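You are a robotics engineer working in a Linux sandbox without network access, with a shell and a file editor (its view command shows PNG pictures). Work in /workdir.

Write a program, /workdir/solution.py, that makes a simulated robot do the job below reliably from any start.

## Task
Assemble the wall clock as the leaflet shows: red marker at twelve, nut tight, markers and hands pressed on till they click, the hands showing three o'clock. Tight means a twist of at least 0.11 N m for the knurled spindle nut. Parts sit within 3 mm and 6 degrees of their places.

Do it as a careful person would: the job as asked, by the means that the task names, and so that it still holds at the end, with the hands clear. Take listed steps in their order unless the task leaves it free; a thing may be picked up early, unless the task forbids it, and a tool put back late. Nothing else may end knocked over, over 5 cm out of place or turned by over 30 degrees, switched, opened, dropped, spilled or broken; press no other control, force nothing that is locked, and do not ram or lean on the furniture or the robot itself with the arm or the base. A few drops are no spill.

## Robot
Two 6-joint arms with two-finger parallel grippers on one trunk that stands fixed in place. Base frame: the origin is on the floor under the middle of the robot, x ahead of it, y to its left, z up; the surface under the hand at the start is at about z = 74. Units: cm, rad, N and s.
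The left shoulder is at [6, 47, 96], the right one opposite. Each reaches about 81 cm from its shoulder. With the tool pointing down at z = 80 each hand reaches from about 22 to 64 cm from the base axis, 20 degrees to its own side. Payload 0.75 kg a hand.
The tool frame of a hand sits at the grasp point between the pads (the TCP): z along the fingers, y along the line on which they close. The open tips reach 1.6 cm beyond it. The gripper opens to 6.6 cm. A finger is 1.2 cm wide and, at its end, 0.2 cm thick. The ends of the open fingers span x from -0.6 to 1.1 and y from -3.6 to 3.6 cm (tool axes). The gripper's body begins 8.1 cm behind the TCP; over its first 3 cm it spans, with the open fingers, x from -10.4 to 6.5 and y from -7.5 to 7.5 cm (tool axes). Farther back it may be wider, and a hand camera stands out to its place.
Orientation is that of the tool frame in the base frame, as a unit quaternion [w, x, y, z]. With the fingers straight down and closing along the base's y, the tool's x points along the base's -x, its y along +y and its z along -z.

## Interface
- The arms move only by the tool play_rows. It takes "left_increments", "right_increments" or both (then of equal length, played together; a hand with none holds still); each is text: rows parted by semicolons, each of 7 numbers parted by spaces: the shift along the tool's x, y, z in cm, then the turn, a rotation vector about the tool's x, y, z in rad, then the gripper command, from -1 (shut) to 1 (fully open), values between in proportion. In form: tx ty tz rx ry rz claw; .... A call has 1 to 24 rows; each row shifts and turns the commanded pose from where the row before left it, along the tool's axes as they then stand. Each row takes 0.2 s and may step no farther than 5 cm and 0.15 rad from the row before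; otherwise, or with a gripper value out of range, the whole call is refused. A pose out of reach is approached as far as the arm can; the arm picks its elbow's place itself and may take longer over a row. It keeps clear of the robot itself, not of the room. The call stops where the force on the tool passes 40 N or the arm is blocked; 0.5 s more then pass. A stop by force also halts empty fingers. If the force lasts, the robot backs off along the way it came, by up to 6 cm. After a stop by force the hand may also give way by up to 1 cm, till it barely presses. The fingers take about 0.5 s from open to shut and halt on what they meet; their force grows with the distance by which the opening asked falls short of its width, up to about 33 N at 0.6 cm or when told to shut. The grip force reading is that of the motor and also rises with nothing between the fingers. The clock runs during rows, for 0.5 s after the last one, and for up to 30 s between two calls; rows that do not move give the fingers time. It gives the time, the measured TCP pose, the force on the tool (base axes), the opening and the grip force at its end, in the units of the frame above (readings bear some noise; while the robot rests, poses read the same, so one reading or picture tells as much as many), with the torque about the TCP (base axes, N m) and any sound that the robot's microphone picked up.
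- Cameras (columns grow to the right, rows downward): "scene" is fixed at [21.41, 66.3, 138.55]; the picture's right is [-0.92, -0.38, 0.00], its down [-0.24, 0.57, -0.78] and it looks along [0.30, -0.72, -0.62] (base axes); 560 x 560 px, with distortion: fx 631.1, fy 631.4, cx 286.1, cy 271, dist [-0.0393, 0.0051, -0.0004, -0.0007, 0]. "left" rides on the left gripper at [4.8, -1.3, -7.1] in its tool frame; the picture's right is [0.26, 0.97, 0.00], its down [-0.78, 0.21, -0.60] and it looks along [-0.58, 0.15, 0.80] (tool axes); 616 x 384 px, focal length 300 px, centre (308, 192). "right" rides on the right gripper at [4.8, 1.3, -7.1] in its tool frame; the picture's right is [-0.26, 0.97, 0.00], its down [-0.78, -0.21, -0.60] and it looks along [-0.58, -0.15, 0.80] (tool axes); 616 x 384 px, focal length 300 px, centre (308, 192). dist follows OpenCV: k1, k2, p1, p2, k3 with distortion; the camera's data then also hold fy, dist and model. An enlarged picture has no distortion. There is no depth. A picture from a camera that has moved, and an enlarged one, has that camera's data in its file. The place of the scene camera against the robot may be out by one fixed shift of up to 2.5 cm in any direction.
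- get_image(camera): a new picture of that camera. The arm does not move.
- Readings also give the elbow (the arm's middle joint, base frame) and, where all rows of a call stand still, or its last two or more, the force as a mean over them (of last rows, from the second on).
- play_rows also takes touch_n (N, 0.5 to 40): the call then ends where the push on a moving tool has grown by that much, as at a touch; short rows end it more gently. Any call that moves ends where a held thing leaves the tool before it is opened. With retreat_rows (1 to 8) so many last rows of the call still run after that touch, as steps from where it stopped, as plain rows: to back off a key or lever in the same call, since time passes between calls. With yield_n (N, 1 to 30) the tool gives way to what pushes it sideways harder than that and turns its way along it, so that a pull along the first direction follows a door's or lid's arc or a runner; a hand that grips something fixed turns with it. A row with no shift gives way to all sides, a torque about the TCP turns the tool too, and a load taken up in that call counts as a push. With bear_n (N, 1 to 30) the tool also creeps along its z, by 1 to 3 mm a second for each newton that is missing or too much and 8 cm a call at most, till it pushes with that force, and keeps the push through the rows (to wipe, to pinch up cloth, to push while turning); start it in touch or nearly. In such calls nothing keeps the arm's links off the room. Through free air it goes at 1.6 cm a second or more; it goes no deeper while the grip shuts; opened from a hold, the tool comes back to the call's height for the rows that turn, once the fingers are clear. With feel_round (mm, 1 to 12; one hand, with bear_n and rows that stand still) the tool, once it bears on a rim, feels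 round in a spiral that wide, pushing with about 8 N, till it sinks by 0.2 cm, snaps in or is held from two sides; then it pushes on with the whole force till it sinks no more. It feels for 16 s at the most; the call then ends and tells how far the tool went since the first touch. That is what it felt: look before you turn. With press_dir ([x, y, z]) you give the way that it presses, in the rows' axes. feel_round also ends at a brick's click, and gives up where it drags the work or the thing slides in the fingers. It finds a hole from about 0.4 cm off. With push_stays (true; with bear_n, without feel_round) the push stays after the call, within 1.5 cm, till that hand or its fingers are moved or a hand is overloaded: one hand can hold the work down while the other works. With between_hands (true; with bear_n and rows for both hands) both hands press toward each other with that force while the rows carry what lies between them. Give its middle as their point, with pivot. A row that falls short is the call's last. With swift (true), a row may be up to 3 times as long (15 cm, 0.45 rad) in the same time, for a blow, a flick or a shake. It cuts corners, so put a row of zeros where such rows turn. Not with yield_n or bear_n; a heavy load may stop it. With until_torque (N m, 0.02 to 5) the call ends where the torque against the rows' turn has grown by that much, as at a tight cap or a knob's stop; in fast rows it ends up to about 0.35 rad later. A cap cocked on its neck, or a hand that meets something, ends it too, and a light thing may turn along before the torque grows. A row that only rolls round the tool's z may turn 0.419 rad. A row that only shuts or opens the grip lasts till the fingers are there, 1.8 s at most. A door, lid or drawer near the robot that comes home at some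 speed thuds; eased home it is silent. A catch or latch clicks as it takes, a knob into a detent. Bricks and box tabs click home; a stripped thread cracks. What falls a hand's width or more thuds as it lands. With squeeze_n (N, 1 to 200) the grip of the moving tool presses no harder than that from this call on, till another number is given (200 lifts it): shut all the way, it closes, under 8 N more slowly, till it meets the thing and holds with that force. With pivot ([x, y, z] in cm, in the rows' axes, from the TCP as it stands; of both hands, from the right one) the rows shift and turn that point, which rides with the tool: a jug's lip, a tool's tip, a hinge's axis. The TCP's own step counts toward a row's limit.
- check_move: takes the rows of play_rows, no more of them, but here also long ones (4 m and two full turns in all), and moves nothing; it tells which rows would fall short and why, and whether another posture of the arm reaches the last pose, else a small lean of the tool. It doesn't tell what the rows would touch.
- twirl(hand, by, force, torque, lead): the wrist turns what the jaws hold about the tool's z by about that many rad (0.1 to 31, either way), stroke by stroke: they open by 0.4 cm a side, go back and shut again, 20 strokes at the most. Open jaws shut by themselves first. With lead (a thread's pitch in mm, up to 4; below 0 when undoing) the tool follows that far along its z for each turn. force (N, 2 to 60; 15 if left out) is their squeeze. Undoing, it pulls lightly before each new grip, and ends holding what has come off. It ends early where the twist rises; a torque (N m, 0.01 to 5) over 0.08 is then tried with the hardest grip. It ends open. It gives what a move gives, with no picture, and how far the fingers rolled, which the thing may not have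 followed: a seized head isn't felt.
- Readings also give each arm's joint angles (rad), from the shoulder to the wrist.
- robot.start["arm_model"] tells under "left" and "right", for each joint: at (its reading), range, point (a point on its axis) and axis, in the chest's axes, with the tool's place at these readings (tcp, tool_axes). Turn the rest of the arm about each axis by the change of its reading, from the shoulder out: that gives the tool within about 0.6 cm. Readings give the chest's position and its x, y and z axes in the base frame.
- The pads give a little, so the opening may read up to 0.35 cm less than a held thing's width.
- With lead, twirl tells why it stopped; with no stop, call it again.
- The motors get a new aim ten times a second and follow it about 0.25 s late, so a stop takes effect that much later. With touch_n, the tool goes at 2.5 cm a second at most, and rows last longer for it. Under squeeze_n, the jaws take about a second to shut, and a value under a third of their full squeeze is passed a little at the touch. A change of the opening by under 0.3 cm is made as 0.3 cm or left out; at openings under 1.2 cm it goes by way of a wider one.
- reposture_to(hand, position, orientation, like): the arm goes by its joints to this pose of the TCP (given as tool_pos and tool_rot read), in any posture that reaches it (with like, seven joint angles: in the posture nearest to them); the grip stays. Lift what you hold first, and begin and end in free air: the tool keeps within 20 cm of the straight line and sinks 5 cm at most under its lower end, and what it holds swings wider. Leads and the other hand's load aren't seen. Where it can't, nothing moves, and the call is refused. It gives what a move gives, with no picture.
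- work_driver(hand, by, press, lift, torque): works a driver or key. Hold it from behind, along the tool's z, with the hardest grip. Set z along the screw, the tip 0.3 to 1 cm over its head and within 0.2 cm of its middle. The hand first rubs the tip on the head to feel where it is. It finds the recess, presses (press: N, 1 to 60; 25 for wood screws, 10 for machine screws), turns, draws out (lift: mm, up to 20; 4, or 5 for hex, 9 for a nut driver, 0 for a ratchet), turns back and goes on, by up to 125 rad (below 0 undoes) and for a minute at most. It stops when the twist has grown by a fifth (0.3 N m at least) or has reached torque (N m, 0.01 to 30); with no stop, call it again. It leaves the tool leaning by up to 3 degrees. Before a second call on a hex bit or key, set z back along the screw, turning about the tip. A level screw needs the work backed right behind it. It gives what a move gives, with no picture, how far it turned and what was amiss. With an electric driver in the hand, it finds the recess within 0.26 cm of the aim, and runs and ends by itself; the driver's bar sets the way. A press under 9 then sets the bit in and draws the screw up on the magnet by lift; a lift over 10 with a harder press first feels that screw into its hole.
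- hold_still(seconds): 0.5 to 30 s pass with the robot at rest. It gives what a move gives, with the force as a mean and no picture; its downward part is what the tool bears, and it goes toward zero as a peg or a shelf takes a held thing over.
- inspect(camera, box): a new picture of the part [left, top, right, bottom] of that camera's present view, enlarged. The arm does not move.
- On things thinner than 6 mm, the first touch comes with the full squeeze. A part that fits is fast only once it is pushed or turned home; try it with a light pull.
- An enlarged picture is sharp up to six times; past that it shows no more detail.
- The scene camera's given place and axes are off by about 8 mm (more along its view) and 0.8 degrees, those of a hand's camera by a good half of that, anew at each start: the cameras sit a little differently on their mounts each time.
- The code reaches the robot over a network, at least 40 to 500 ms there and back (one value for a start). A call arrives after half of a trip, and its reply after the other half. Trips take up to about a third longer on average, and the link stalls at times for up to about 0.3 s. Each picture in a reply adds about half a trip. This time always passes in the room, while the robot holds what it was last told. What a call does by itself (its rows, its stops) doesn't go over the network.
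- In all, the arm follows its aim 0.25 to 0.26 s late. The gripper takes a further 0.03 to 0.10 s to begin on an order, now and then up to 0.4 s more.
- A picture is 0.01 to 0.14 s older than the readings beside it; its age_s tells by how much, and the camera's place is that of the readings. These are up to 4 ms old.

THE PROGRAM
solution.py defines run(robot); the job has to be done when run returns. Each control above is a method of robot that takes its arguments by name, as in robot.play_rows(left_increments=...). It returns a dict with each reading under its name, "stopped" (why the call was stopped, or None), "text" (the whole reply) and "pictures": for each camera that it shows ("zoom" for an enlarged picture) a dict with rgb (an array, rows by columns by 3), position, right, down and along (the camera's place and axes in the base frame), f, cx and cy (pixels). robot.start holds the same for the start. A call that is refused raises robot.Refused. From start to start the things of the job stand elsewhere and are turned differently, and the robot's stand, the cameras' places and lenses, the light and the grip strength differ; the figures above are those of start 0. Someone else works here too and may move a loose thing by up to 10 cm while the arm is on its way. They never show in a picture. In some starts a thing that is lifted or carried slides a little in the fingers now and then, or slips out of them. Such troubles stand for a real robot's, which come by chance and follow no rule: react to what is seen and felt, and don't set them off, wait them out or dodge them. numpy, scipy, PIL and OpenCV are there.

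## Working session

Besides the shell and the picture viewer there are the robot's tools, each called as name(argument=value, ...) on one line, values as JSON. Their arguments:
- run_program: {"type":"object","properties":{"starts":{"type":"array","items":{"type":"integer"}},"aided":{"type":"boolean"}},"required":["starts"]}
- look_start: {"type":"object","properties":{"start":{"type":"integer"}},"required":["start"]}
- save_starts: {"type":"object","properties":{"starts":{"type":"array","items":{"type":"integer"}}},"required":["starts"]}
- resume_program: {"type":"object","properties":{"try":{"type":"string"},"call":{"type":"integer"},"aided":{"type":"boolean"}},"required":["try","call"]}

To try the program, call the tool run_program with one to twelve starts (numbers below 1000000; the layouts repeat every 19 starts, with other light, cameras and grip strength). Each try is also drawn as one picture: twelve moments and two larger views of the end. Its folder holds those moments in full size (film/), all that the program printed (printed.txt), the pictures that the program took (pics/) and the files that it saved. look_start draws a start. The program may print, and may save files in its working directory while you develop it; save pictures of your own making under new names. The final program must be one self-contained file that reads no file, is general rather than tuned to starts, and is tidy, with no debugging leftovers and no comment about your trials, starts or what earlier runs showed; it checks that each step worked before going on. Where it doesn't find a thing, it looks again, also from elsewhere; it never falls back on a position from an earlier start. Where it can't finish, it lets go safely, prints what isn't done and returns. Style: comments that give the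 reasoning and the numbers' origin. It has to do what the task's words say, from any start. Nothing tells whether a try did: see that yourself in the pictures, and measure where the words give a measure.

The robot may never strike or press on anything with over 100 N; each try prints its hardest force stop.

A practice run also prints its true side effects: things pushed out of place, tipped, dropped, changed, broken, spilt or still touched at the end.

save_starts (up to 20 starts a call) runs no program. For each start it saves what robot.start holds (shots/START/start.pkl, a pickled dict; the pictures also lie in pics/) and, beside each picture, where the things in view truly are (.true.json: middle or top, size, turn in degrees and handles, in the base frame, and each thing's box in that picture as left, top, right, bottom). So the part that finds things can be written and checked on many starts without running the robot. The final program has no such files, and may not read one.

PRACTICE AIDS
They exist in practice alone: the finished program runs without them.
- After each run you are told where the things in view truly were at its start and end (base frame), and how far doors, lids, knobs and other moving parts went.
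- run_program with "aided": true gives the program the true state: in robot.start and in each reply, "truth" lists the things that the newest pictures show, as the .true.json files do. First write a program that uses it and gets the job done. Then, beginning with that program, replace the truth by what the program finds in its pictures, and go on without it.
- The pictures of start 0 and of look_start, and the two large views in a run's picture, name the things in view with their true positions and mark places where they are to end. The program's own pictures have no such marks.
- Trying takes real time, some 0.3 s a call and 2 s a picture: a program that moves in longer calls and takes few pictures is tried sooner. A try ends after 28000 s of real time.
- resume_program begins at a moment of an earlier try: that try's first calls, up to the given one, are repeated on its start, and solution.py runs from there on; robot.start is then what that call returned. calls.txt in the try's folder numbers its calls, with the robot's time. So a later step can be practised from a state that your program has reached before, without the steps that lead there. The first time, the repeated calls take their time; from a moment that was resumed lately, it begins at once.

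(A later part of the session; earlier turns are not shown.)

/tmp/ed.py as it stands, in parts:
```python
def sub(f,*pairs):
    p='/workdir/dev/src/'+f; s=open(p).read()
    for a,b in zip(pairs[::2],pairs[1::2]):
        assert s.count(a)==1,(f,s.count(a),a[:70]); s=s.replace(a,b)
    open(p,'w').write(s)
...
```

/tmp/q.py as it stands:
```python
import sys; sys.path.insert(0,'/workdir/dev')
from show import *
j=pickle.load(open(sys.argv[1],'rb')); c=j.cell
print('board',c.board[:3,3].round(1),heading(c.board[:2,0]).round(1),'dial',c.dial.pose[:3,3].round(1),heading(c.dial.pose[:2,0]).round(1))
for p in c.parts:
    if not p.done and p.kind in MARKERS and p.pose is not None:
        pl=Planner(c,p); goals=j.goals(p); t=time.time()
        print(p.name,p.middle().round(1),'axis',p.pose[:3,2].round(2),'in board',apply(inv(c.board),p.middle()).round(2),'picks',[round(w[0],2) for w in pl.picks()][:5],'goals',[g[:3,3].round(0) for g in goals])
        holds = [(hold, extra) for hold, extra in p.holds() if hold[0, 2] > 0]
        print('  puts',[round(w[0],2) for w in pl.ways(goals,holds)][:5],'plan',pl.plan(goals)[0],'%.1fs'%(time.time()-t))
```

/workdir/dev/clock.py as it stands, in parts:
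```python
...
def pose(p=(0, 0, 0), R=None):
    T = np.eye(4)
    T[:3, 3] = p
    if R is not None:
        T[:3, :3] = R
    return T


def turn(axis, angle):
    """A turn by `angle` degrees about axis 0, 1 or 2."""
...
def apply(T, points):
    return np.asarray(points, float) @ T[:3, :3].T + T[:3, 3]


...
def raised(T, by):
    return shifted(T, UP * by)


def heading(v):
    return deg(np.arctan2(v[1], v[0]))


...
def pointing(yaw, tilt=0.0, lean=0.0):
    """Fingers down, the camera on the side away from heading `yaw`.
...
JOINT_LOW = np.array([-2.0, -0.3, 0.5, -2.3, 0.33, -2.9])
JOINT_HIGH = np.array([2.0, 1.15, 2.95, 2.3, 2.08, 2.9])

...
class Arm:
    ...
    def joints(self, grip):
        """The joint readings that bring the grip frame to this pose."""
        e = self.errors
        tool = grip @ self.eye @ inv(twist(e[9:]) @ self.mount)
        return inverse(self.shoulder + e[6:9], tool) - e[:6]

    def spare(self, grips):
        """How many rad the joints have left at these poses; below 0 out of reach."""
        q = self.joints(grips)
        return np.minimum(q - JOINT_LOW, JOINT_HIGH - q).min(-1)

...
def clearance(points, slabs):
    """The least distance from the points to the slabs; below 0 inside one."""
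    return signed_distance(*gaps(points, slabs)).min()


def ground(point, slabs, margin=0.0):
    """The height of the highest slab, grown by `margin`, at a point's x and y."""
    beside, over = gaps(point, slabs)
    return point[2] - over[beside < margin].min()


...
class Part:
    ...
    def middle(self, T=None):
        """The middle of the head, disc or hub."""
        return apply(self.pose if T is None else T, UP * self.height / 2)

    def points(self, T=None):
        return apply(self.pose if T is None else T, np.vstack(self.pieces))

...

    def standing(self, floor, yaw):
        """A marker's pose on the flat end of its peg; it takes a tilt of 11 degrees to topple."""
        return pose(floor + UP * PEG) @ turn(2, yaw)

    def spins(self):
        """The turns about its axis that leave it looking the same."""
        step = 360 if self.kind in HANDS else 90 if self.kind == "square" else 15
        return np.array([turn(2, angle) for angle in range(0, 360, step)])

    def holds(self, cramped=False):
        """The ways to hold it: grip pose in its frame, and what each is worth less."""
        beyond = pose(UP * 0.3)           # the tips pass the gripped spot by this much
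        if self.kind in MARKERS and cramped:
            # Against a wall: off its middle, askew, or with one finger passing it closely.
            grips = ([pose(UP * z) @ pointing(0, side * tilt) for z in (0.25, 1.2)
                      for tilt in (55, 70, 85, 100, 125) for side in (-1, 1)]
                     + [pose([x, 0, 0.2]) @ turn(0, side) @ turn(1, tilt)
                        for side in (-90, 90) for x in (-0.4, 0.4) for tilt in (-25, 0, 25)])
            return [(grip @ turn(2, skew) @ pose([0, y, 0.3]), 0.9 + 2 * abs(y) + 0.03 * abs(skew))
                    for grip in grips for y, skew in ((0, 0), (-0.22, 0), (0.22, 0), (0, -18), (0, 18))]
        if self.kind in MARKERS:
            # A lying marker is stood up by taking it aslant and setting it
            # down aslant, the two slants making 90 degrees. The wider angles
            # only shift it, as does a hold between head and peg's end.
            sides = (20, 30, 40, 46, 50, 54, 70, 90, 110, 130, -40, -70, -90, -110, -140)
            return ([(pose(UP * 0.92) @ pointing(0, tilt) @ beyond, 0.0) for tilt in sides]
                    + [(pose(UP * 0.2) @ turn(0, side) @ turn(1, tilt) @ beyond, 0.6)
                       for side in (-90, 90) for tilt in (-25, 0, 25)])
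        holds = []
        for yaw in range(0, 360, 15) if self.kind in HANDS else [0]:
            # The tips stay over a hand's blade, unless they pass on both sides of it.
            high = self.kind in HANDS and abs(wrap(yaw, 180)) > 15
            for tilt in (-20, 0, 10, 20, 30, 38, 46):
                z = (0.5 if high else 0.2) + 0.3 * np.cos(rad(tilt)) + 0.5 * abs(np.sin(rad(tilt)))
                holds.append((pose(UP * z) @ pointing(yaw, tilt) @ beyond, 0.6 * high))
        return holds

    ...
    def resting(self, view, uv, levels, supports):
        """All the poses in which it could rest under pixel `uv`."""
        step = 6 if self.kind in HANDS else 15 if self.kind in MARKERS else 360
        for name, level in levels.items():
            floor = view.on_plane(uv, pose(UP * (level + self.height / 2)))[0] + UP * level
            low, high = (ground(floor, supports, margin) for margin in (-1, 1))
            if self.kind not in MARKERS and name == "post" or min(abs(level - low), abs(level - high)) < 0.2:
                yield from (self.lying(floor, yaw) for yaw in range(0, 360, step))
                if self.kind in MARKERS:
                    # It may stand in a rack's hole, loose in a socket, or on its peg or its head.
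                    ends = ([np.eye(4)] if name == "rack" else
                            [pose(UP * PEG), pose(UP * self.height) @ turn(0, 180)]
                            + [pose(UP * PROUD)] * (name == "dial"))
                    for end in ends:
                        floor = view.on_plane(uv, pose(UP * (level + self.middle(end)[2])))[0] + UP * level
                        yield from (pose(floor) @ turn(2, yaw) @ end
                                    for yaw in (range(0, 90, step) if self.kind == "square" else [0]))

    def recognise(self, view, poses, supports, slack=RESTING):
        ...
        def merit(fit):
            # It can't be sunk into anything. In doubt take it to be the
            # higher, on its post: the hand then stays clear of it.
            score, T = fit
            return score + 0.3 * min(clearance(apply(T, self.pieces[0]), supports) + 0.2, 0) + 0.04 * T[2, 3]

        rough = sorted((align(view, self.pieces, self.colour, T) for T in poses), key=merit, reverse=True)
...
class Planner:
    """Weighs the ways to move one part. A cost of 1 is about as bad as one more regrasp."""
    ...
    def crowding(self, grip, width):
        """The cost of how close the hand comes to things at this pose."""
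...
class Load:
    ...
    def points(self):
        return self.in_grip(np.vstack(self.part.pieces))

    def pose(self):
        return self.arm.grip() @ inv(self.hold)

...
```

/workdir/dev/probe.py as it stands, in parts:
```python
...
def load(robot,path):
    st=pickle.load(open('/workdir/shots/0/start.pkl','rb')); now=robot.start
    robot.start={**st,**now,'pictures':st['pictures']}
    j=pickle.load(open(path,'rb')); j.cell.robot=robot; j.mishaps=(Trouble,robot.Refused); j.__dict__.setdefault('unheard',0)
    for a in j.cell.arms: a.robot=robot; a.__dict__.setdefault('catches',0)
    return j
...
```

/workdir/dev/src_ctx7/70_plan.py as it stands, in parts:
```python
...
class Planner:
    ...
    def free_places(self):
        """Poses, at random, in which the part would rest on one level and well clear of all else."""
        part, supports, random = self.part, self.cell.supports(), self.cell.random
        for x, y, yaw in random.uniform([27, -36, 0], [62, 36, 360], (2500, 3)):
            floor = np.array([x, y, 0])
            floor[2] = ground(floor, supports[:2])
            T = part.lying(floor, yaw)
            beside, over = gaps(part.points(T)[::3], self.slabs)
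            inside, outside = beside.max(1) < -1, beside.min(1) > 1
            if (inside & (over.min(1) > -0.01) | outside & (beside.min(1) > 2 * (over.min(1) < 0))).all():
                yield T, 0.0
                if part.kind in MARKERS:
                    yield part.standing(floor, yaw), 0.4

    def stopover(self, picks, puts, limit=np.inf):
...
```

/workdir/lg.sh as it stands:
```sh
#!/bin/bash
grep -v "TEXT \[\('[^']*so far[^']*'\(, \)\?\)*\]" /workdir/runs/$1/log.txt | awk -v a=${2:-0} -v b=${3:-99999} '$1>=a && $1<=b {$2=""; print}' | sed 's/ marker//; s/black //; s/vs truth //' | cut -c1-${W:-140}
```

```bash
cd /workdir; cat > /tmp/r.py <<'E'
import sys; sys.path.insert(0,'/workdir/dev')
from show import *
j=pickle.load(open(sys.argv[1],'rb')); c=j.cell
p=[p for p in c.parts if p.kind==sys.argv[2]][0]
print(p.middle(), 'board',c.board[:3,3].round(1),heading(c.board[:2,0]).round(1),'in board',apply(inv(c.board),p.middle()).round(2))
for a in c.arms: print(a.side,a.errors.round(3), norm((p.middle()-a.shoulder)[:2]))
pl=Planner(c,p)
arm=c.arms[0]
for tilt in (34,38,40,42,44,46,50,54):
    z = 0.2 + 0.3 * np.cos(rad(tilt)) + 0.5 * abs(np.sin(rad(tilt)))
    hold=pose(UP*z)@pointing(0,tilt)@pose(UP*.3)
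    grips=p.pose@p.spins()@hold
    sp=np.minimum(arm.spare(grips),arm.spare(raised(grips,HOVER)))
    for k in np.argsort(-sp)[:3]:
        g=grips[k]
        print(tilt,'yaw %.0f'%heading(g[:2,2]),'spare %.3f'%sp[k],arm.joints(g).round(2),arm.joints(raised(g,4)).round(2)[[2,4]],'crowd %.2f'%pl.crowding(g,p.width+2*GAP))
E
python3 /tmp/r.py runs/043_start9/job_747.pkl rosette; python3 - <<'E'
import json,glob,numpy as np
for s in range(19):
    T={}
    for f in glob.glob(f'/workdir/shots/{s}/pics/*.true.json'):
        for t in json.load(open(f))['things']: T[t['name']]=t
    out=[]
    for n,t in T.items():
        if any(k in n for k in ('rosette','nut','hand')):
            c=np.array(t['centre']); d=min(np.hypot(c[0]-6,c[1]-47),np.hypot(c[0]-6,c[1]+47))
            out.append('%s (%.0f,%.0f,%.1f) %.1f'%(n[:14],*c,d))
    print(s,'; '.join(out))
E
```

```text
[67.01  6.86 75.81] board [58.3 -9.4 74.4] -0.7 in board [ 8.48 16.36  1.37]
left [-0.03  0.01  0.    0.08  0.    0.01 -0.01 -0.32 -0.1   0.19 -0.52 -0.3  -0.01  0.01  0.01] 73.03625234669931
right [ 0.02  0.    0.02 -0.07 -0.01  0.01  0.01  0.32  0.1   0.46  0.06 -0.35 -0.   -0.01  0.01] 81.39249791296827
34 yaw -1 spare -0.305 [-0.64  1.39  0.19  0.3   1.1  -0.78] [0.19 1.16] crowd 0.00
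34 yaw 15 spare -0.305 [-0.68  1.39  0.19  0.41  1.23 -1.07] [0.19 1.28] crowd 0.00
34 yaw 91 spare -0.305 [-0.67  1.39  0.19  0.37  1.92 -2.19] [0.19 1.96] crowd 0.00
38 yaw -31 spare -0.192 [-0.56  1.34  0.32 -0.05  0.81 -0.09] [0.34 0.87] crowd 0.00
38 yaw -1 spare -0.305 [-0.66  1.4   0.19  0.36  1.04 -0.82] [0.19 1.1 ] crowd 0.00
38 yaw -46 spare -0.305 [-0.5   1.41  0.19 -0.3   0.9   0.32] [0.19 0.97] crowd 0.00
40 yaw -31 spare -0.113 [-0.56  1.26  0.5  -0.04  0.68 -0.1 ] [0.51 0.74] crowd 0.00
40 yaw -46 spare -0.162 [-0.5   1.31  0.4  -0.34  0.76  0.37] [0.42 0.82] crowd 0.00
40 yaw 45 spare -0.305 [-0.73  1.4   0.19  0.6   1.52 -1.58] [0.19 1.56] crowd 0.00
42 yaw -31 spare -0.070 [-0.56  1.22  0.6  -0.03  0.59 -0.11] [0.62 0.65] crowd 0.00
42 yaw -46 spare -0.106 [-0.5   1.26  0.53 -0.38  0.66  0.42] [0.55 0.72] crowd 0.00
42 yaw -16 spare -0.144 [-0.62  1.29  0.45  0.28  0.73 -0.58] [0.47 0.79] crowd 0.00
44 yaw -31 spare -0.040 [-0.56  1.19  0.68 -0.02  0.5  -0.12] [0.7  0.56] crowd 0.00
44 yaw -46 spare -0.070 [-0.5   1.22  0.62 -0.44  0.58  0.47] [0.64 0.63] crowd 0.00
44 yaw -16 spare -0.100 [-0.62  1.25  0.56  0.34  0.65 -0.65] [0.58 0.7 ] crowd 0.00
46 yaw -31 spare -0.017 [-0.56  1.17  0.75 -0.    0.43 -0.14] [0.77 0.49] crowd 0.00
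46 yaw -46 spare -0.044 [-0.49  1.19  0.69 -0.5   0.51  0.54] [0.71 0.56] crowd 0.00
46 yaw -16 spare -0.071 [-0.63  1.22  0.63  0.41  0.58 -0.72] [0.66 0.63] crowd 0.00
50 yaw -46 spare -0.010 [-0.49  1.16  0.8  -0.68  0.39  0.72] [0.83 0.43] crowd 0.00
50 yaw -16 spare -0.033 [-0.63  1.18  0.75  0.59  0.47 -0.9 ] [0.78 0.51] crowd 0.00
50 yaw -31 spare -0.043 [-0.56  1.14  0.85  0.05  0.29 -0.19] [0.87 0.34] crowd 0.00
54 yaw -15 spare -0.012 [-0.64  1.16  0.83  0.83  0.39 -1.15] [0.87 0.43] crowd 0.00
54 yaw -46 spare -0.033 [-0.49  1.14  0.88 -0.96  0.3   1.  ] [0.91 0.33] crowd 0.00
54 yaw -61 spare -0.096 [-0.42  1.25  0.66 -1.03  0.61  1.22] [0.71 0.63] crowd 0.00
0 centre rosette (62,10,76.3) 67.0; knurled spindl (62,18,76.4) 62.8; short hour han (62,-20,76.3) 62.5
1 centre rosette (62,8,76.3) 68.6; knurled spindl (62,16,76.4) 64.2; short hour han (63,-22,76.3) 61.9
2 centre rosette (61,11,76.3) 65.8; knurled spindl (61,19,76.4) 61.4; short hour han (63,-19,76.3) 63.1
3 centre rosette (66,9,76.3) 71.7; knurled spindl (66,17,76.4) 67.5; short hour han (67,-22,76.3) 66.4
4 centre rosette (62,18,76.3) 63.2; knurled spindl (62,26,76.4) 59.7; short hour han (63,-13,76.3) 66.7
5 centre rosette (62,8,76.3) 68.8; knurled spindl (62,16,76.4) 64.3; short hour han (63,-23,76.3) 62.3
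6 centre rosette (62,14,76.3) 64.7; knurled spindl (62,22,76.4) 60.8; short hour han (63,-16,76.3) 64.3
7 centre rosette (67,9,76.3) 71.9; knurled spindl (67,17,76.4) 67.7; short hour han (68,-22,76.3) 67.1
8 centre rosette (62,7,76.3) 69.2; knurled spindl (62,15,76.4) 64.7; short hour han (63,-23,76.3) 61.3
9 centre rosette (67,7,76.3) 73.3; knurled spindl (67,15,76.4) 69.1; short hour han (68,-23,76.3) 66.2
10 centre rosette (61,12,76.3) 65.0; knurled spindl (61,20,76.4) 60.9; short hour han (61,-18,76.3) 62.4
11 centre rosette (62,8,76.3) 68.8; knurled spindl (62,16,76.4) 64.3; short hour han (63,-23,76.3) 62.3
12 centre rosette (61,8,76.3) 67.9; knurled spindl (61,16,76.4) 63.3; short hour han (63,-23,76.3) 61.7
13 centre rosette (61,14,76.3) 64.0; knurled spindl (61,23,76.4) 60.2; short hour han (62,-16,76.3) 63.7
14 centre rosette (61,9,76.3) 67.0; knurled spindl (61,18,76.4) 62.5; short hour han (63,-21,76.3) 62.2
15 centre rosette (67,13,76.3) 69.7; knurled spindl (67,22,76.4) 65.8; short hour han (68,-17,76.3) 68.7
16 centre rosette (62,15,76.3) 64.0; knurled spindl (62,24,76.4) 60.2; short hour han (62,-15,76.3) 64.5
17 centre rosette (62,8,76.3) 68.8; knurled spindl (62,16,76.4) 64.3; short hour han (63,-23,76.3) 62.3
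18 centre rosette (61,9,76.3) 67.3; knurled spindl (61,17,76.4) 62.6; short hour han (63,-22,76.3) 62.2
```

```bash
cd /workdir; ./lg.sh 043_start13 80 330 | head -24; ./lg.sh 043_start13 640 900 | head -70; cat /tmp/p.py; cat dev/show.py
```

```text
171  searched None 15 views
171  blue square [36. 24.8 75.7] [-1 2 -1] tilt 90/90
171  green square [ 50.6 -19.8 77. ] [4 3 -1] tilt 0/0
171  yellow square [50.2 31.8 75.7] [-1 4 -1] tilt 89/90
171  red square [ 37.9 -28.7 75.7] [4 2 -1] tilt 89/90
171  round [50.5 17.2 77. ] [0 3 -1] tilt 0/0
171  round [ 50.6 -25. 77. ] [5 3 -1] tilt 0/0
171  round [ 45.1 -19.8 77. ] [4 3 -1] tilt 0/0
171  round [ 55.7 -28.4 75.6] [5 4 -1] tilt 90/90
171  round [42.8 33. 75.6] [-2 3 -1] tilt 89/90
171  round [50.5 22.5 77. ] [-1 4 -1] tilt 0/0
171  round [ 41.4 -25.2 75.6] [5 2 -1] tilt 90/90
171  round [34.9 22.9 75.5] [3 2 8] tilt 179/180
171  orange rosette [61.1 14.7 76.2] [1 4 -1] tilt 0/0
171  brass nut [61. 23.2 76.3] [-1 4 -1] tilt 0/0
171  hour hand [ 61.1 -14.3 76.3] [4 4 0] tilt 0/0
171  teal minute hand [ 61. -25.8 76.4] no truth
171  FIT green square try 1
171  move green square right from [ 50.6 -19.8 77. ] tilt 0 hold 20
175  see True moved 0 0 0 1.00 [4 3 -1] tilt 0/0
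180  down True [-0.8 0.7 0.9] F 0 1 3 calls 5 q2 1.59
185  inhand True [-0.9 0. -0.6] [ 0.3 -1.2 0.4] 1.00 w 1.68
202  enter [-0.2 0.3 1.6] F 1 2 4 pushes 1 calls 17 q2 1.70 q4 0.66 tilt 19 hour 6
204  HEARD ['heard: snap']
642  down True [ 0.1 0.3 -0. ] F -3 -2 3 calls 4 q2 1.15
646  inhand True [ 0.1 -0. -0.3] [-0. 0.2 -0.2] 1.00 w 1.46
652  move round right from [ 47.2 -35.8 75.6] tilt 90 hold 50
655  see True moved 0 0 0 0.80 [6 3 -1] tilt 89/90
659  down True [ 0.4 -0.7 0.9] F -7 0 3 calls 4 q2 1.03
665  inhand True [-0.4 -0. 2.2] [-0.1 -2.5 0.2] 1.00 w 1.46
675  enter [ 0.5 -0.7 1.7] F -3 -7 8 pushes 1 calls 10 q2 1.01 q4 0.90 tilt 47 hour 10
677  HEARD ['heard: snap']
678  press True [18] sank 1.7
680  FIT round try 1
680  move round left from [34.9 22.9 75.5] tilt 179 hold -140 stopover [40.3 32.5 75.6] tilt 90
684  see False moved 0 0 0 0.29 [3 2 8] tilt 179/180
684  !! Trying again (round): it is no longer where it was
686  search [35.36 23.11 79.43] ['round']
702  searched None 4 views
702  round [34.5 23. 74.6] [-1 3 -1] tilt 179/180
702  FIT round try 2
702  !! Trying again (round): there is no room to take it
702  search [34.51 22.99 74.64] ['round']
717  searched None 4 views
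717  round [34.5 22.9 74.6] [-1 2 -1] tilt 179/180
717  FIT round try 3
717  !! Trying again (round): there is no room to take it
717  search [34.51 22.92 74.64] ['round']
735  searched None 4 views
735  round [34.5 22.9 74.6] [-1 2 -1] tilt 179/180
735  FIT round try 4
735  !! Trying again (round): there is no room to take it
735  search [34.53 22.95 74.64] ['round']
748  searched None 3 views
748  round [34.5 22.9 74.6] [-1 2 -1] tilt 179/180
748  FIT round try 5
748  !! Trying again (round): there is no room to take it
748  search [34.5 22.93 74.64] ['round']
760  searched None 3 views
760  round [34.5 22.9 74.6] [-1 2 -1] tilt 179/180
760  FIT round try 6
760  !! Trying again (round): there is no room to take it
760  search [34.51 22.94 74.64] ['round']
777  searched None 4 views
777  round [34.9 22.9 75.5] [3 2 8] tilt 179/180
777  FIT round try 7
777  move round left from [34.9 22.9 75.5] tilt 179 hold -140 stopover [39.6 36.1 75.6] tilt 90
781  see False moved 0 0 0 0.21 [3 2 8] tilt 179/180
781  !! Trying again (round): it is no longer where it was
783  search [35.25 22.74 79.45] ['round']
800  searched None 4 views
800  round [34.3 22.8 75.5] [-3 1 8] tilt 179/180
800  FIT round try 8
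800  move round left from [34.3 22.8 75.5] tilt 179 hold -140 stopover [38.3 32.6 75.6] tilt 90
804  see True moved 2 1 -9 0.98 [-1 2 -1] tilt 179/180
804  !! Trying again (round): there is no room to take it
804  search [34.5 22.91 74.64] ['round']
820  searched None 4 views
820  round [34.5 23. 74.6] [-1 3 -1] tilt 179/180
820  FIT round try 9
820  !! Trying again (round): there is no room to take it
820  search [34.51 22.98 74.64] ['round']
838  searched None 4 views
838  round [34.5 22.9 74.6] [-1 2 -1] tilt 179/180
838  FIT round try 10
838  !! Trying again (round): there is no room to take it
838  search [34.5 22.94 74.64] ['round']
850  searched None 3 views
850  round [34.5 22.9 74.6] [-1 2 -1] tilt 179/180
850  FIT round try 11
850  !! Trying again (round): there is no room to take it
850  !! Giving up: too many mishaps in one step
852  !! Not done: round, orange rosette, brass nut, black hour hand, teal minute hand
import sys; sys.path.insert(0,'/workdir/dev')
from show import *
ims=[];lab=[]
for arg in sys.argv[1:]:
    run,ns=arg.split(':'); P=pickle.load(open(f'/workdir/runs/{run}/pics.pkl','rb'))
    for n in map(int,ns.split(',')):
        k,tag,v,pieces,T=min(P,key=lambda p:abs(p[0]-n)); ims.append(draw(v,pieces,T)); lab.append(f'{run} {k} {tag}')
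sheet(ims,3,scale=0.7,labels=lab)
import sys,pickle; sys.path.insert(0,'/workdir/dev')
from probe import *
def sheet(ims,cols,out='/workdir/pics/m.png',scale=1,labels=None,gamma=0.8):
    ims=[cv2.resize((255*(np.asarray(i)[...,::-1]/255)**gamma).astype('u1'),None,fx=scale,fy=scale,interpolation=cv2.INTER_AREA) for i in ims]
    h=max(i.shape[0] for i in ims); w=max(i.shape[1] for i in ims)
    S=np.zeros((h*((len(ims)+cols-1)//cols),w*cols,3),'u1')
    for k,i in enumerate(ims):
        y,x=k//cols*h,k%cols*w; S[y:y+i.shape[0],x:x+i.shape[1]]=i
        cv2.putText(S,str(labels[k] if labels else k),(x+3,y+14),0,0.5,(0,0,255),1)
    cv2.imwrite(out,S)
def draw(v,pieces,T,col=(255,0,0),im=None,step=5):
    im=v.rgb.copy() if im is None else im
    for u in outline(v,pieces,T,step)[1]: cv2.circle(im,tuple(np.round(u).astype(int)),1,col,-1)
    return im
def grid(v,plane,half,px=480):
    sc=px/2/half; im,_=v.flat(plane,half,sc); im=im.copy(); ov=im.copy()
    for k in np.arange(-np.floor(half*2)/2,half,0.5):
        p=int(round((k+half)*sc)); col=(255,0,0) if abs(k-round(k))<.01 else (0,255,255)
        cv2.line(ov,(p,0),(p,px),col,1); cv2.line(ov,(0,p),(px,p),col,1)
    return cv2.addWeighted(im,0.7,ov,0.3,0)
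def facing_plane(v,p):
    d=v.camera[:3,3]-p; d[2]=0; d/=norm(d); return pose(p,np.c_[np.cross(UP,d),UP,d])
def plot(series,w=620,h=300,title=''):
    im=np.full((h,w,3),255,'u1'); X=np.concatenate([s[0] for s in series]); Y=np.concatenate([s[1] for s in series])
    x0,x1,y0,y1=X.min(),X.max()+1e-9,Y.min(),Y.max()+1e-9
    f=lambda x,y:np.c_[40+(w-50)*(np.array(x)-x0)/(x1-x0),h-20-(h-40)*(np.array(y)-y0)/(y1-y0)].round().astype('i4')
    if y0<0<y1: cv2.polylines(im,[f([x0,x1],[0,0])],False,(200,200,200))
    for s,col in zip(series,[(0,0,255),(255,0,0),(0,150,0),(0,0,0),(200,0,200),(0,200,200)]*9):
        P=f(*s); cv2.polylines(im,[P],False,col,1,cv2.LINE_AA)
        for p in P: cv2.circle(im,tuple(p),2,col,-1)
    for t,p in (('%.3g'%y1,(0,28)),('%.3g'%y0,(0,h-20)),('%.3g'%x0,(40,h-4)),('%.3g'%x1,(w-45,h-4)),(title,(100,12))): cv2.putText(im,t,p,0,0.42,(0,0,0),1,cv2.LINE_AA)
    return im
def saved_view(c,f,side):
    import json; from PIL import Image
    pic=json.load(open(f[:-3]+'json')); pic['rgb']=np.array(Image.open(f).convert('RGB')); a=c.arms[side=='right']
    q=inverse(a.shoulder,Arm.camera_of(pic)@inv(a.mount)); v=View(pic,a.camera(q),a.white)
    v.hidden=v.cover(fingers(2.4,6.7),a.grip(q),v.f/150); return v
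```

```bash
cd /workdir; python3 /tmp/p.py 043_start13:684,781,804; python3 /tmp/q.py runs/043_start13/job_702.pkl
```

```text
board [52.6 -1.6 74.8] 0.1 dial [41.3 -1.5 77.5] 25.0
black round marker [34.5 23.  74.6] axis [-0.  0. -1.] in board [-18.03  24.57  -0.18] picks [] goals [array([36., -9., 77.])]
  puts [np.float64(0.07), np.float64(0.08), np.float64(0.11), np.float64(0.14), np.float64(0.16)] plan inf 0.2s
```

View /workdir/pics/m.png

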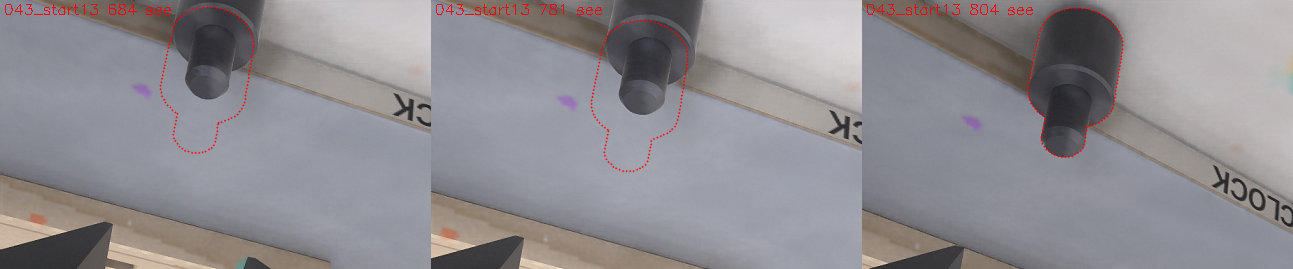

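```bash
cd /workdir; for r in 041_start0 041_start2 041_start5 041_start8 041_start10 041_start11 043_start4 043_start6 043_start12 043_start16 043_start17 043_start18; do echo == $r; awk '/FIT black hour/{f=1} f' runs/$r/log.txt | grep -E "move|inhand|gauge|enter|!!" | awk '{$2=""; print}' | cut -c1-110 | sed 's/vs truth.*//; s/from .* tilt/tilt/' | paste -sd'|' | sed 's/inhand True/ih/g; s/  */ /g' | cut -c1-900; done 2>&1 | head -60
```

```text
== 041_start0
944 move black hour hand right tilt 0 hold 20|947 see True moved 1 0 0 1.00 |956 ih [ 0.2 0.3 -0.5] [ 0.5 -2.1 0.4] 0.97 w 1.27|972 enter [-0.7 0.5 3.4] F 1 2 3 pushes 2 calls 16 q2 1.00 q4 1.06 tilt 16 hour 0|973 ih [-0.1 0.1 -0.1] [-1.8 -1.3 -3.2] 0.89 w 1.27|977 ih [-0. -0. -0.1] [-0.2 -1.7 -0.4] 0.95 w 1.27|987 enter [ 3.1 0.8 16.7] F -1 -2 10 pushes 4 calls 10 q2 0.90 q4 1.17 tilt 15 hour 0|991 ih [ 0.1 -0.1 -0.1] [-1.4 21.6 -2.9] 0.94 w 1.27|994 ih [-0.1 -0.1 0.3] [ 0. -0.1 0. ] 1.00 w 1.27|1004 enter [1.1 0.1 4.1] F 3 1 5 pushes 0 calls 10 q2 1.23 q4 0.89 tilt 35 hour 6|1005 ih [ 0.4 0. -0.8] [ 0. -1.1 -0.3] 0.91 w 1.27|1016 gauge [0.01 1.87] |1016 move teal minute hand right tilt 0 hold 20|1019 see True moved 1 0 0 0.94 no truth|1028 ih [-0.3 0. -1. ] [-1.3 1. 0.5] 0.89 w 1.29|1037 enter [2.2 1.2 9.6] F 2 3 16 pushes 4 calls 9 q2 1.15 q4 0.91 tilt 21 hour 9|1041 ih [ 0.1 0. -0.3]
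== 041_start2
1019 move black hour hand right tilt 0 hold 20|1022 see True moved 0 0 0 1.00 |1036 ih [-0.4 0.4 -0.8] [ 1. -2.8 0.9] 0.98 w 1.27|1047 enter [-1.1 0.3 2.1] F 1 0 2 pushes 2 calls 11 q2 1.04 q4 1.02 tilt 16 hour 0|1048 ih [-0. 0. -0.3] [ 1. -2.4 -0.6] 0.84 w 1.27|1058 gauge [0.03 1.48] |1058 move teal minute hand right tilt 0 hold 20|1061 see True moved 1 1 0 1.00 no truth|1070 ih [-0.2 -0.2 -0.8] [-0.1 -0.3 -0.1] 0.86 w 1.27|1081 enter [0.9 1. 7.5] F -2 -2 13 pushes 4 calls 11 q2 1.12 q4 0.92 tilt 19 hour 9|1085 ih [ 0.3 0. -0.5] [-1.1 0.1 0.4] 0.90 w 1.27|1102 enter [-0.6 0.1 7.8] F 2 2 17 pushes 4 calls 17 q2 1.10 q4 0.95 tilt 18 hour 12|1106 ih [ 0.1 0. -0.2] [ 0.7 2.5 -0.2] 0.87 w 1.27|1116 enter [1.5 0. 2. ] F -2 -3 8 pushes 0 calls 10 q2 1.19 q4 0.84 tilt 21 hour 6|1117 ih [ 0.2 0.1 -0.4] [ 0.2 0.3 -0.1] 0.76 w 1.27|1126 gauge [ 0.01 -0.12] no truth|1127 !! The clock is assembled a
== 041_start5
1122 move black hour hand right tilt 0 hold 20|1125 see True moved 0 0 0 1.00 |1134 ih [-0.1 0.1 -1. ] [-1.1 -0.6 -0.1] 0.86 w 1.26|1145 enter [-0.2 0.3 2.4] F -3 -1 6 pushes 0 calls 11 q2 0.99 q4 1.15 tilt 19 hour 6|1146 ih [ 0. 0. -0.1] [-0.9 -1.8 0.3] 0.82 w 1.26|1156 gauge [ 0.02 -0.99] |1156 move teal minute hand right tilt 0 hold 20|1159 see True moved 0 0 0 1.00 |1169 ih [-0.5 -0. -0.2] [-0.8 2.8 0.1] 0.98 w 1.28|1177 enter [0.1 0. 4.2] F -1 1 4 pushes 0 calls 8 q2 1.27 q4 0.83 tilt 22 hour 12|1178 ih [ 0.1 -0.1 -0.4] [-0.2 -0.7 -0.3] 0.86 w 1.28|1187 gauge [0.01 0.3 ] |1188 !! The clock is assembled and shows three o'clock.
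== 041_start8
841 move black hour hand right tilt 0 hold 45|844 see True moved -2 0 3 0.98 |856 ih [-0.4 0.2 -0.3] [ 2.1 2. -0.8] 1.00 w 1.25|865 enter [ 0.2 -0.2 2.4] F -4 -5 4 pushes 0 calls 9 q2 1.96 q4 0.85 tilt 54 hour 0|866 ih [1.8 0.1 0.7] [-6.9 8. -6.5] 0.78 w 1.25|867 !! Trying again (hour hand): it can't be fitted as it is held|869 ih [ 0.4 0. -0.7] [ 5.2 -0.6 7.5] 0.76 w 1.25|880 move black hour hand right tilt 0 hold 20|883 see True moved 1 4 0 0.82 |892 ih [ 1.1 0.2 -5.3] [ 1.4 -3.1 -0.3] 1.00 w 1.27|909 enter [-1.6 -0.3 4.4] F 2 3 3 pushes 3 calls 17 q2 1.72 q4 0.74 tilt 21 hour 3|910 ih [ 0.4 0.1 -0.3] [-1.3 1.8 0.2] 0.95 w 1.27|921 gauge [0.03 0.6 ] |921 move teal minute hand right tilt 0 hold 20|924 see True moved -2 -2 0 1.00 no truth|938 ih [-0.1 -0.1 -2.4] [ 2.3 -0.3 -0.8] 0.95 w 1.27|950 enter [0.2 0.5 2.4] F -1 1 3 pushes 0 calls 12 q2 1.74 q4 0.69 tilt 18 hour 0|951 ih [ 0.4 0.2
== 041_start10
918 move black hour hand right tilt 0 hold 20|921 see True moved -1 0 0 1.00 |930 ih [0.4 0.1 0.1] [-0. -2.4 0.2] 0.99 w 1.26|945 enter [-0.2 -0.6 3.4] F -5 -4 8 pushes 0 calls 15 q2 1.48 q4 0.74 tilt 16 hour 3|946 ih [ 0.1 0.1 -0.2] [-0.4 -1.4 0. ] 0.89 w 1.26|957 gauge [0.02 0.3 ] |957 move teal minute hand right tilt 0 hold 20|960 see True moved -1 1 0 0.94 no truth|970 ih [-0.9 0.1 -1.1] [-0.4 1.1 0.2] 0.84 w 1.28|981 enter [-0.2 -0.1 8.3] F -4 -4 6 pushes 5 calls 11 q2 1.47 q4 0.80 tilt 20 hour 2|985 ih [ 0.5 -0.4 -0.6] [-6.6 5.9 3.3] 0.84 w 1.28|988 ih [-0. 0.2 -0.3] [ 2.9 1.1 -1.7] 0.83 w 1.28|999 enter [0.7 0.9 9.6] F 2 0 15 pushes 4 calls 11 q2 1.59 q4 0.62 tilt 28 hour 12|1003 ih [-0.2 0.1 0.5] [ 0.5 2.1 -0.4] 0.89 w 1.28|1009 enter [-0.1 0.4 3.5] F 1 3 3 pushes 0 calls 6 q2 1.64 q4 0.59 tilt 29 hour 6|1010 ih [ 0.3 0.1 -0.8] [ 1.4 0.7 -1. ] 0.82 w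 1.28|1019 gauge [-0.01 -0.08]
== 041_start11
1032 move black hour hand right tilt 0 hold 20|1035 see True moved 0 0 0 1.00 |1045 ih [-0.1 0.1 -0.5] [ 3.1 -2.6 1.4] 0.95 w 1.27|1058 enter [-0.3 -0.2 3.3] F -3 -3 3 pushes 0 calls 13 q2 1.14 q4 0.97 tilt 17 hour 0|1059 ih [ 0.3 0.3 -0.7] [-2.3 -1.1 -1.7] 0.87 w 1.27|1070 gauge [0.03 3.13] |1070 move teal minute hand right tilt 0 hold 20|1073 see True moved 1 0 0 0.99 no truth|1082 ih [-0.5 -0.1 -1. ] [-0.4 -0.2 -0.3] 0.82 w 1.29|1090 enter [0.5 0.7 3.9] F -3 -2 5 pushes 0 calls 8 q2 1.19 q4 0.92 tilt 20 hour 3|1091 ih [ 0.3 0.1 -0.6] [-0.3 0.4 0.1] 0.74 w 1.29|1100 gauge [0.01 0.27] no truth|1101 !! The clock is assembled and shows three o'clock.
== 043_start4
923 move black hour hand right tilt 0|927 see True moved -2 -2 2 1.00 |936 ih [-0.4 0. -0.3] [3.6 2.4 2.2] 0.91 w 1.27|943 move black hour hand right tilt 0 hold 20|946 see True moved 3 -1 0 0.92 |957 ih [ 1.2 -0.1 -5.5] [-2. -1.7 0.4] 0.98 w 1.3|969 enter [ 0.2 -1.4 4.1] F 1 0 7 pushes 4 calls 12 q2 1.13 q4 0.95 tilt 18 hour 6|970 ih [-0.4 0. 0.7] [ 1.2 -0.5 -0.1] 0.76 w 1.3|980 gauge [-0. -0.11] |980 move teal minute hand right tilt 0 hold -45|983 see True moved -1 2 0 0.90 no truth|993 ih [-0.2 0.1 -4.3] [ 2.7 -0.2 0.6] 0.93 w 1.32|1003 enter [-0. -0.7 1.8] F -1 -6 7 pushes 1 calls 10 q2 0.99 q4 1.26 tilt 47 hour 6|1004 ih [ 0.7 -0. -1.3] [-0.9 0.3 0.4] 0.94 w 1.32|1013 gauge [0.01 0.68] no truth|1014 !! The clock is assembled and shows three o'clock.
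== 043_start6
931 move black hour hand right tilt 0 hold 29|935 see True moved 0 -1 0 0.96 |944 ih [-0.1 0.3 -1.6] [-1. -1.8 0.3] 0.97 w 1.28|960 enter [ 1.1 2.2 10.6] F 1 1 14 pushes 4 calls 16 q2 1.24 q4 0.61 tilt 28 hour 3|964 ih [ 1.1 -0.2 -0.3] [ -6.7 16.1 -10.6] 0.88 w 1.28|964 !! Trying again (hour hand): it can't be fitted as it is held|966 ih [ 0.2 0.2 -0.5] [-0.6 0.4 -0.7] 0.98 w 1.28|973 move black hour hand right tilt 0 hold 29|976 see True moved 0 1 0 0.88 |985 ih [-0.4 0.1 -2.8] [-1.2 -1.7 -0.3] 0.95 w 1.28|998 enter [0.1 1.1 9.7] F -2 -1 13 pushes 4 calls 13 q2 1.09 q4 0.84 tilt 28 hour 3|1002 ih [ 0.3 0.2 -0.7] [ 0.8 1.6 -0.2] 1.00 w 1.28|1022 enter [ 1.4 0.4 18.7] F 1 4 16 pushes 4 calls 20 q2 1.11 q4 0.82 tilt 29 hour 3|1026 ih [ 0. -0. -0.7] [-1.4 4.9 1.2] 0.94 w 1.28|1029 ih [ 0.2 0.2 -0.5] [ 1.2 0.6 -0.9] 0.99 w 1.28|1038 enter [-0.1 -0.8 4.3] F -1 -4 2 pushes 0 calls 9 q2 1.23 q4
== 043_start12
939 move black hour hand right tilt 0 hold 20|942 see True moved 0 -1 0 1.00 |952 ih [ 0.3 0. -0.8] [ 6.9 -3.4 6.7] 0.88 w 1.27|955 ih [ 0.1 0. -0.1] [-0.9 -0.4 -0.4] 0.94 w 1.27|963 enter [-0.8 -0.2 3.4] F -5 -4 4 pushes 0 calls 8 q2 1.24 q4 0.87 tilt 16 hour 3|964 ih [ 0.2 0.5 -0.5] [-1.3 -1.3 -0.5] 0.84 w 1.27|973 gauge [0.02 1.03] |973 move teal minute hand right tilt 0 hold 20|976 see True moved 0 0 0 0.99 |985 ih [ 0.2 0.1 -1.8] [-0.6 1.7 -0.4] 0.89 w 1.27|995 enter [1.3 1.1 8.5] F -4 -3 13 pushes 4 calls 10 q2 1.32 q4 0.79 tilt 22 hour 12|999 ih [ 0.2 -0.4 0.1] [-3.4 7.9 2.1] 0.91 w 1.27|1002 ih [-0.3 0.1 1.1] [ 1.8 0.1 -0.9] 0.92 w 1.27|1013 enter [0.8 0.8 6.8] F -2 -1 12 pushes 4 calls 11 q2 1.45 q4 0.64 tilt 31 hour 12|1017 ih [-0.1 -0.2 -0.1] [-1.7 8.5 0.8] 0.96 w 1.27|1020 ih [ 0. 0.1 -0. ] [ 1.1 0.3 -0.8] 0.96 w 1.27|1030 enter [2.6 0.6 1.7] F 5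 3 8 pushes 1 calls 10 q2 1.58
== 043_start16
851 move black hour hand right tilt 0 hold -29|854 see True moved 0 -1 0 1.00 |861 !! Trying again (hour hand): it slipped out of the fingers|882 move black hour hand right tilt 0|885 see True moved 0 1 0 0.97 |900 ih [0.2 0.2 0.5] [ 1.1 1.2 -3. ] 0.78 w 1.25|906 move black hour hand right tilt 0 hold 9|909 see True moved 0 1 0 0.98 |918 ih [-1. -0. -1.4] [-0.8 -3.1 -0.7] 0.99 w 1.28|928 enter [-0.2 0.3 3.3] F 1 1 5 pushes 0 calls 10 q2 1.00 q4 1.18 tilt 7 hour 8|929 ih [ 0.7 0.1 -0.2] [ 1.5 -1.1 -0.4] 0.96 w 1.28|940 gauge [0.1 0.24] |940 move teal minute hand right tilt 0 hold 38|943 see True moved 0 2 0 0.99 |953 ih [ 0.5 0.3 -0.3] [-1.2 1.9 0.4] 0.80 w 1.28|965 enter [0.3 3.2 9.3] F -2 -3 11 pushes 4 calls 12 q2 1.37 q4 0.89 tilt 39 hour 3|969 ih [-0.4 -0.1 0.5] [-0.2 5.9 0.5] 0.89 w 1.28|972 ih [ 0.4 0.1 -0.6] [ 0.2 0.7 -0.4] 0.70 w 1.28|982 enter [0.3 2.1 8.6] F 2 3 14 pushes 4 cal
== 043_start17
887 move black hour hand right tilt 0 hold 20|890 see True moved 0 1 0 0.96 |900 ih [ 0.3 0. -1.8] [-0.5 -2.7 0.5] 0.97 w 1.27|909 enter [-0.1 -0.5 4.1] F -1 -1 3 pushes 0 calls 9 q2 1.51 q4 1.10 tilt 11 hour 9|910 ih [ 0.2 0.2 -0.2] [-0.2 -0.6 -0. ] 0.89 w 1.27|920 gauge [0.06 0.66] |920 move teal minute hand right tilt 0 hold 19|923 see True moved -2 0 0 1.00 no truth|933 ih [ 0.9 -0.2 -1.1] [-2.4 1.9 -0.7] 0.92 w 1.3|939 enter [-0.5 -0.3 1.5] F 4 3 4 pushes 1 calls 6 q2 1.29 q4 1.34 tilt 14 hour 9|940 ih [ 0.5 0.2 -0.6] [1.9 0. 0.7] 0.97 w 1.3|949 gauge [-0.03 -0.29] no truth|950 !! The clock is assembled and shows three o'clock.
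== 043_start18
868 move black hour hand right tilt 0 hold 20|871 see True moved 0 0 0 1.00 |881 ih [-0.4 0. -0.2] [ 3.1 -1.4 1. ] 0.94 w 1.27|889 enter [ 0.1 -0. 4. ] F 1 0 4 pushes 0 calls 8 q2 1.17 q4 0.94 tilt 18 hour 3|890 ih [ 0.3 0.4 -0.6] [-2.1 -1.3 -0.8] 0.90 w 1.27|900 gauge [0.03 2.03] |900 move teal minute hand right tilt 0 hold 20|903 see True moved 0 0 0 1.00 |912 ih [ 0.2 -0.1 -2.7] [-3.8 1.3 1.6] 0.88 w 1.28|919 enter [-0.7 -0.4 4.4] F 1 0 2 pushes 0 calls 7 q2 1.18 q4 0.95 tilt 20 hour 6|920 ih [ 0.5 0.1 -1.4] [-1.1 0.1 0.4] 0.84 w 1.28|928 gauge [ 0. -0.15] |929 !! The clock is assembled and shows three o'clock.
```

```bash
cd /workdir/dev; cat ed.py; python3 - <<'E'
from ed import *
sub('40_arm','JOINT_HIGH = np.array([2.0, 1.15,','JOINT_HIGH = np.array([2.0, 1.18,')
sub('55_parts','for tilt in (-20, 0, 10, 20, 30, 38, 46):','for tilt in (-20, 0, 10, 20, 30, 38, 46, 52):')
sub('55_parts','''            # down aslant, the two slants making 90 degrees. The wider angles
            # only shift it, as does a hold between head and peg's end.
            sides = (20, 30, 40, 46, 50, 54, 70, 90, 110, 130, -40, -70, -90, -110, -140)
            return ([(pose(UP * 0.92) @ pointing(0, tilt) @ beyond, 0.0) for tilt in sides]
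''','''            # down aslant, the two slants making 90 degrees. The wider angles
            # only shift it or tip it off its head, and a hold between head
            # and peg's end only shifts it.
            sides = (20, 30, 40, 46, 50, 54, 70, 90, 110, 130, 140, 160, -40, -70, -90, -110, -130, -140, -160, 180)
            return ([(pose(UP * (0.92 if abs(tilt) < 120 else 0.48)) @ pointing(0, tilt) @ beyond, 0.0)
                     for tilt in sides]
''')
sub('55_parts','''    def standing(self, floor, yaw):
        """A marker's pose on the flat end of its peg; it takes a tilt of 11 degrees to topple."""
        return pose(floor + UP * PEG) @ turn(2, yaw)
''','''    def ends(self):
        """How a marker stands on a floor: on its peg (it takes a tilt of 11 degrees to topple), or on its head."""
        return [pose(UP * PEG), pose(UP * self.height) @ turn(0, 180)]
''')
sub('55_parts','''                    ends = ([np.eye(4)] if name == "rack" else
                            [pose(UP * PEG), pose(UP * self.height) @ turn(0, 180)]
                            + [pose(UP * PROUD)] * (name == "dial"))
                    for end in ends:
''','''                    for end in self.ends() + {"rack": [np.eye(4)], "dial": [pose(UP * PROUD)]}.get(name, []):
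''')
sub('55_parts','''            # It can't be sunk into anything. In doubt take it to be the
            # higher, on its post: the hand then stays clear of it.
            score, T = fit
            return score + 0.3 * min(clearance(apply(T, self.pieces[0]), supports) + 0.2, 0) + 0.04 * T[2, 3]
''','''            # It can't be sunk into anything, and no marker is up on a post. In
            # doubt take it to be the higher: the hand then stays clear of it.
            score, T = fit
            sunk = max(-0.2 - clearance(apply(T, self.pieces[0]), supports), 0)
            aloft = self.points(T)[:, 2].min() > ground(self.middle(T), supports, 0.2) + 0.4
            return score - 0.3 * sunk - 0.1 * (aloft and self.kind in MARKERS) + 0.04 * T[2, 3]
''')
sub('70_plan','''                if part.kind in MARKERS:
                    yield part.standing(floor, yaw), 0.4
''','''                if part.kind in MARKERS:
                    yield from ((pose(floor) @ turn(2, yaw) @ end, 0.4) for end in part.ends())
''')
E
grep -n "400" src/70_plan.py
```

```text
def sub(f,*pairs):
    p='/workdir/dev/src/'+f; s=open(p).read()
    for a,b in zip(pairs[::2],pairs[1::2]):
        assert s.count(a)==1,(f,s.count(a),a[:70]); s=s.replace(a,b)
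    open(p,'w').write(s)
def between(f,a,b,new):
    p='/workdir/dev/src/'+f; s=open(p).read(); i=s.index(a); k=s.index(b,i) if b else len(s)
    open(p,'w').write(s[:i]+new+s[k:])
80:            if count > 400 and limit < np.inf:
94:        for T, extra in islice(self.free_places(), 400):Traceback (most recent call last):
  File "<stdin>", line 2, in <module>
  File "/workdir/dev/ed.py", line 2, in sub
    p='/workdir/dev/src/'+f; s=open(p).read()
                               ~~~~^^^
FileNotFoundError: [Errno 2] No such file or directory: '/workdir/dev/src/40_arm'
```

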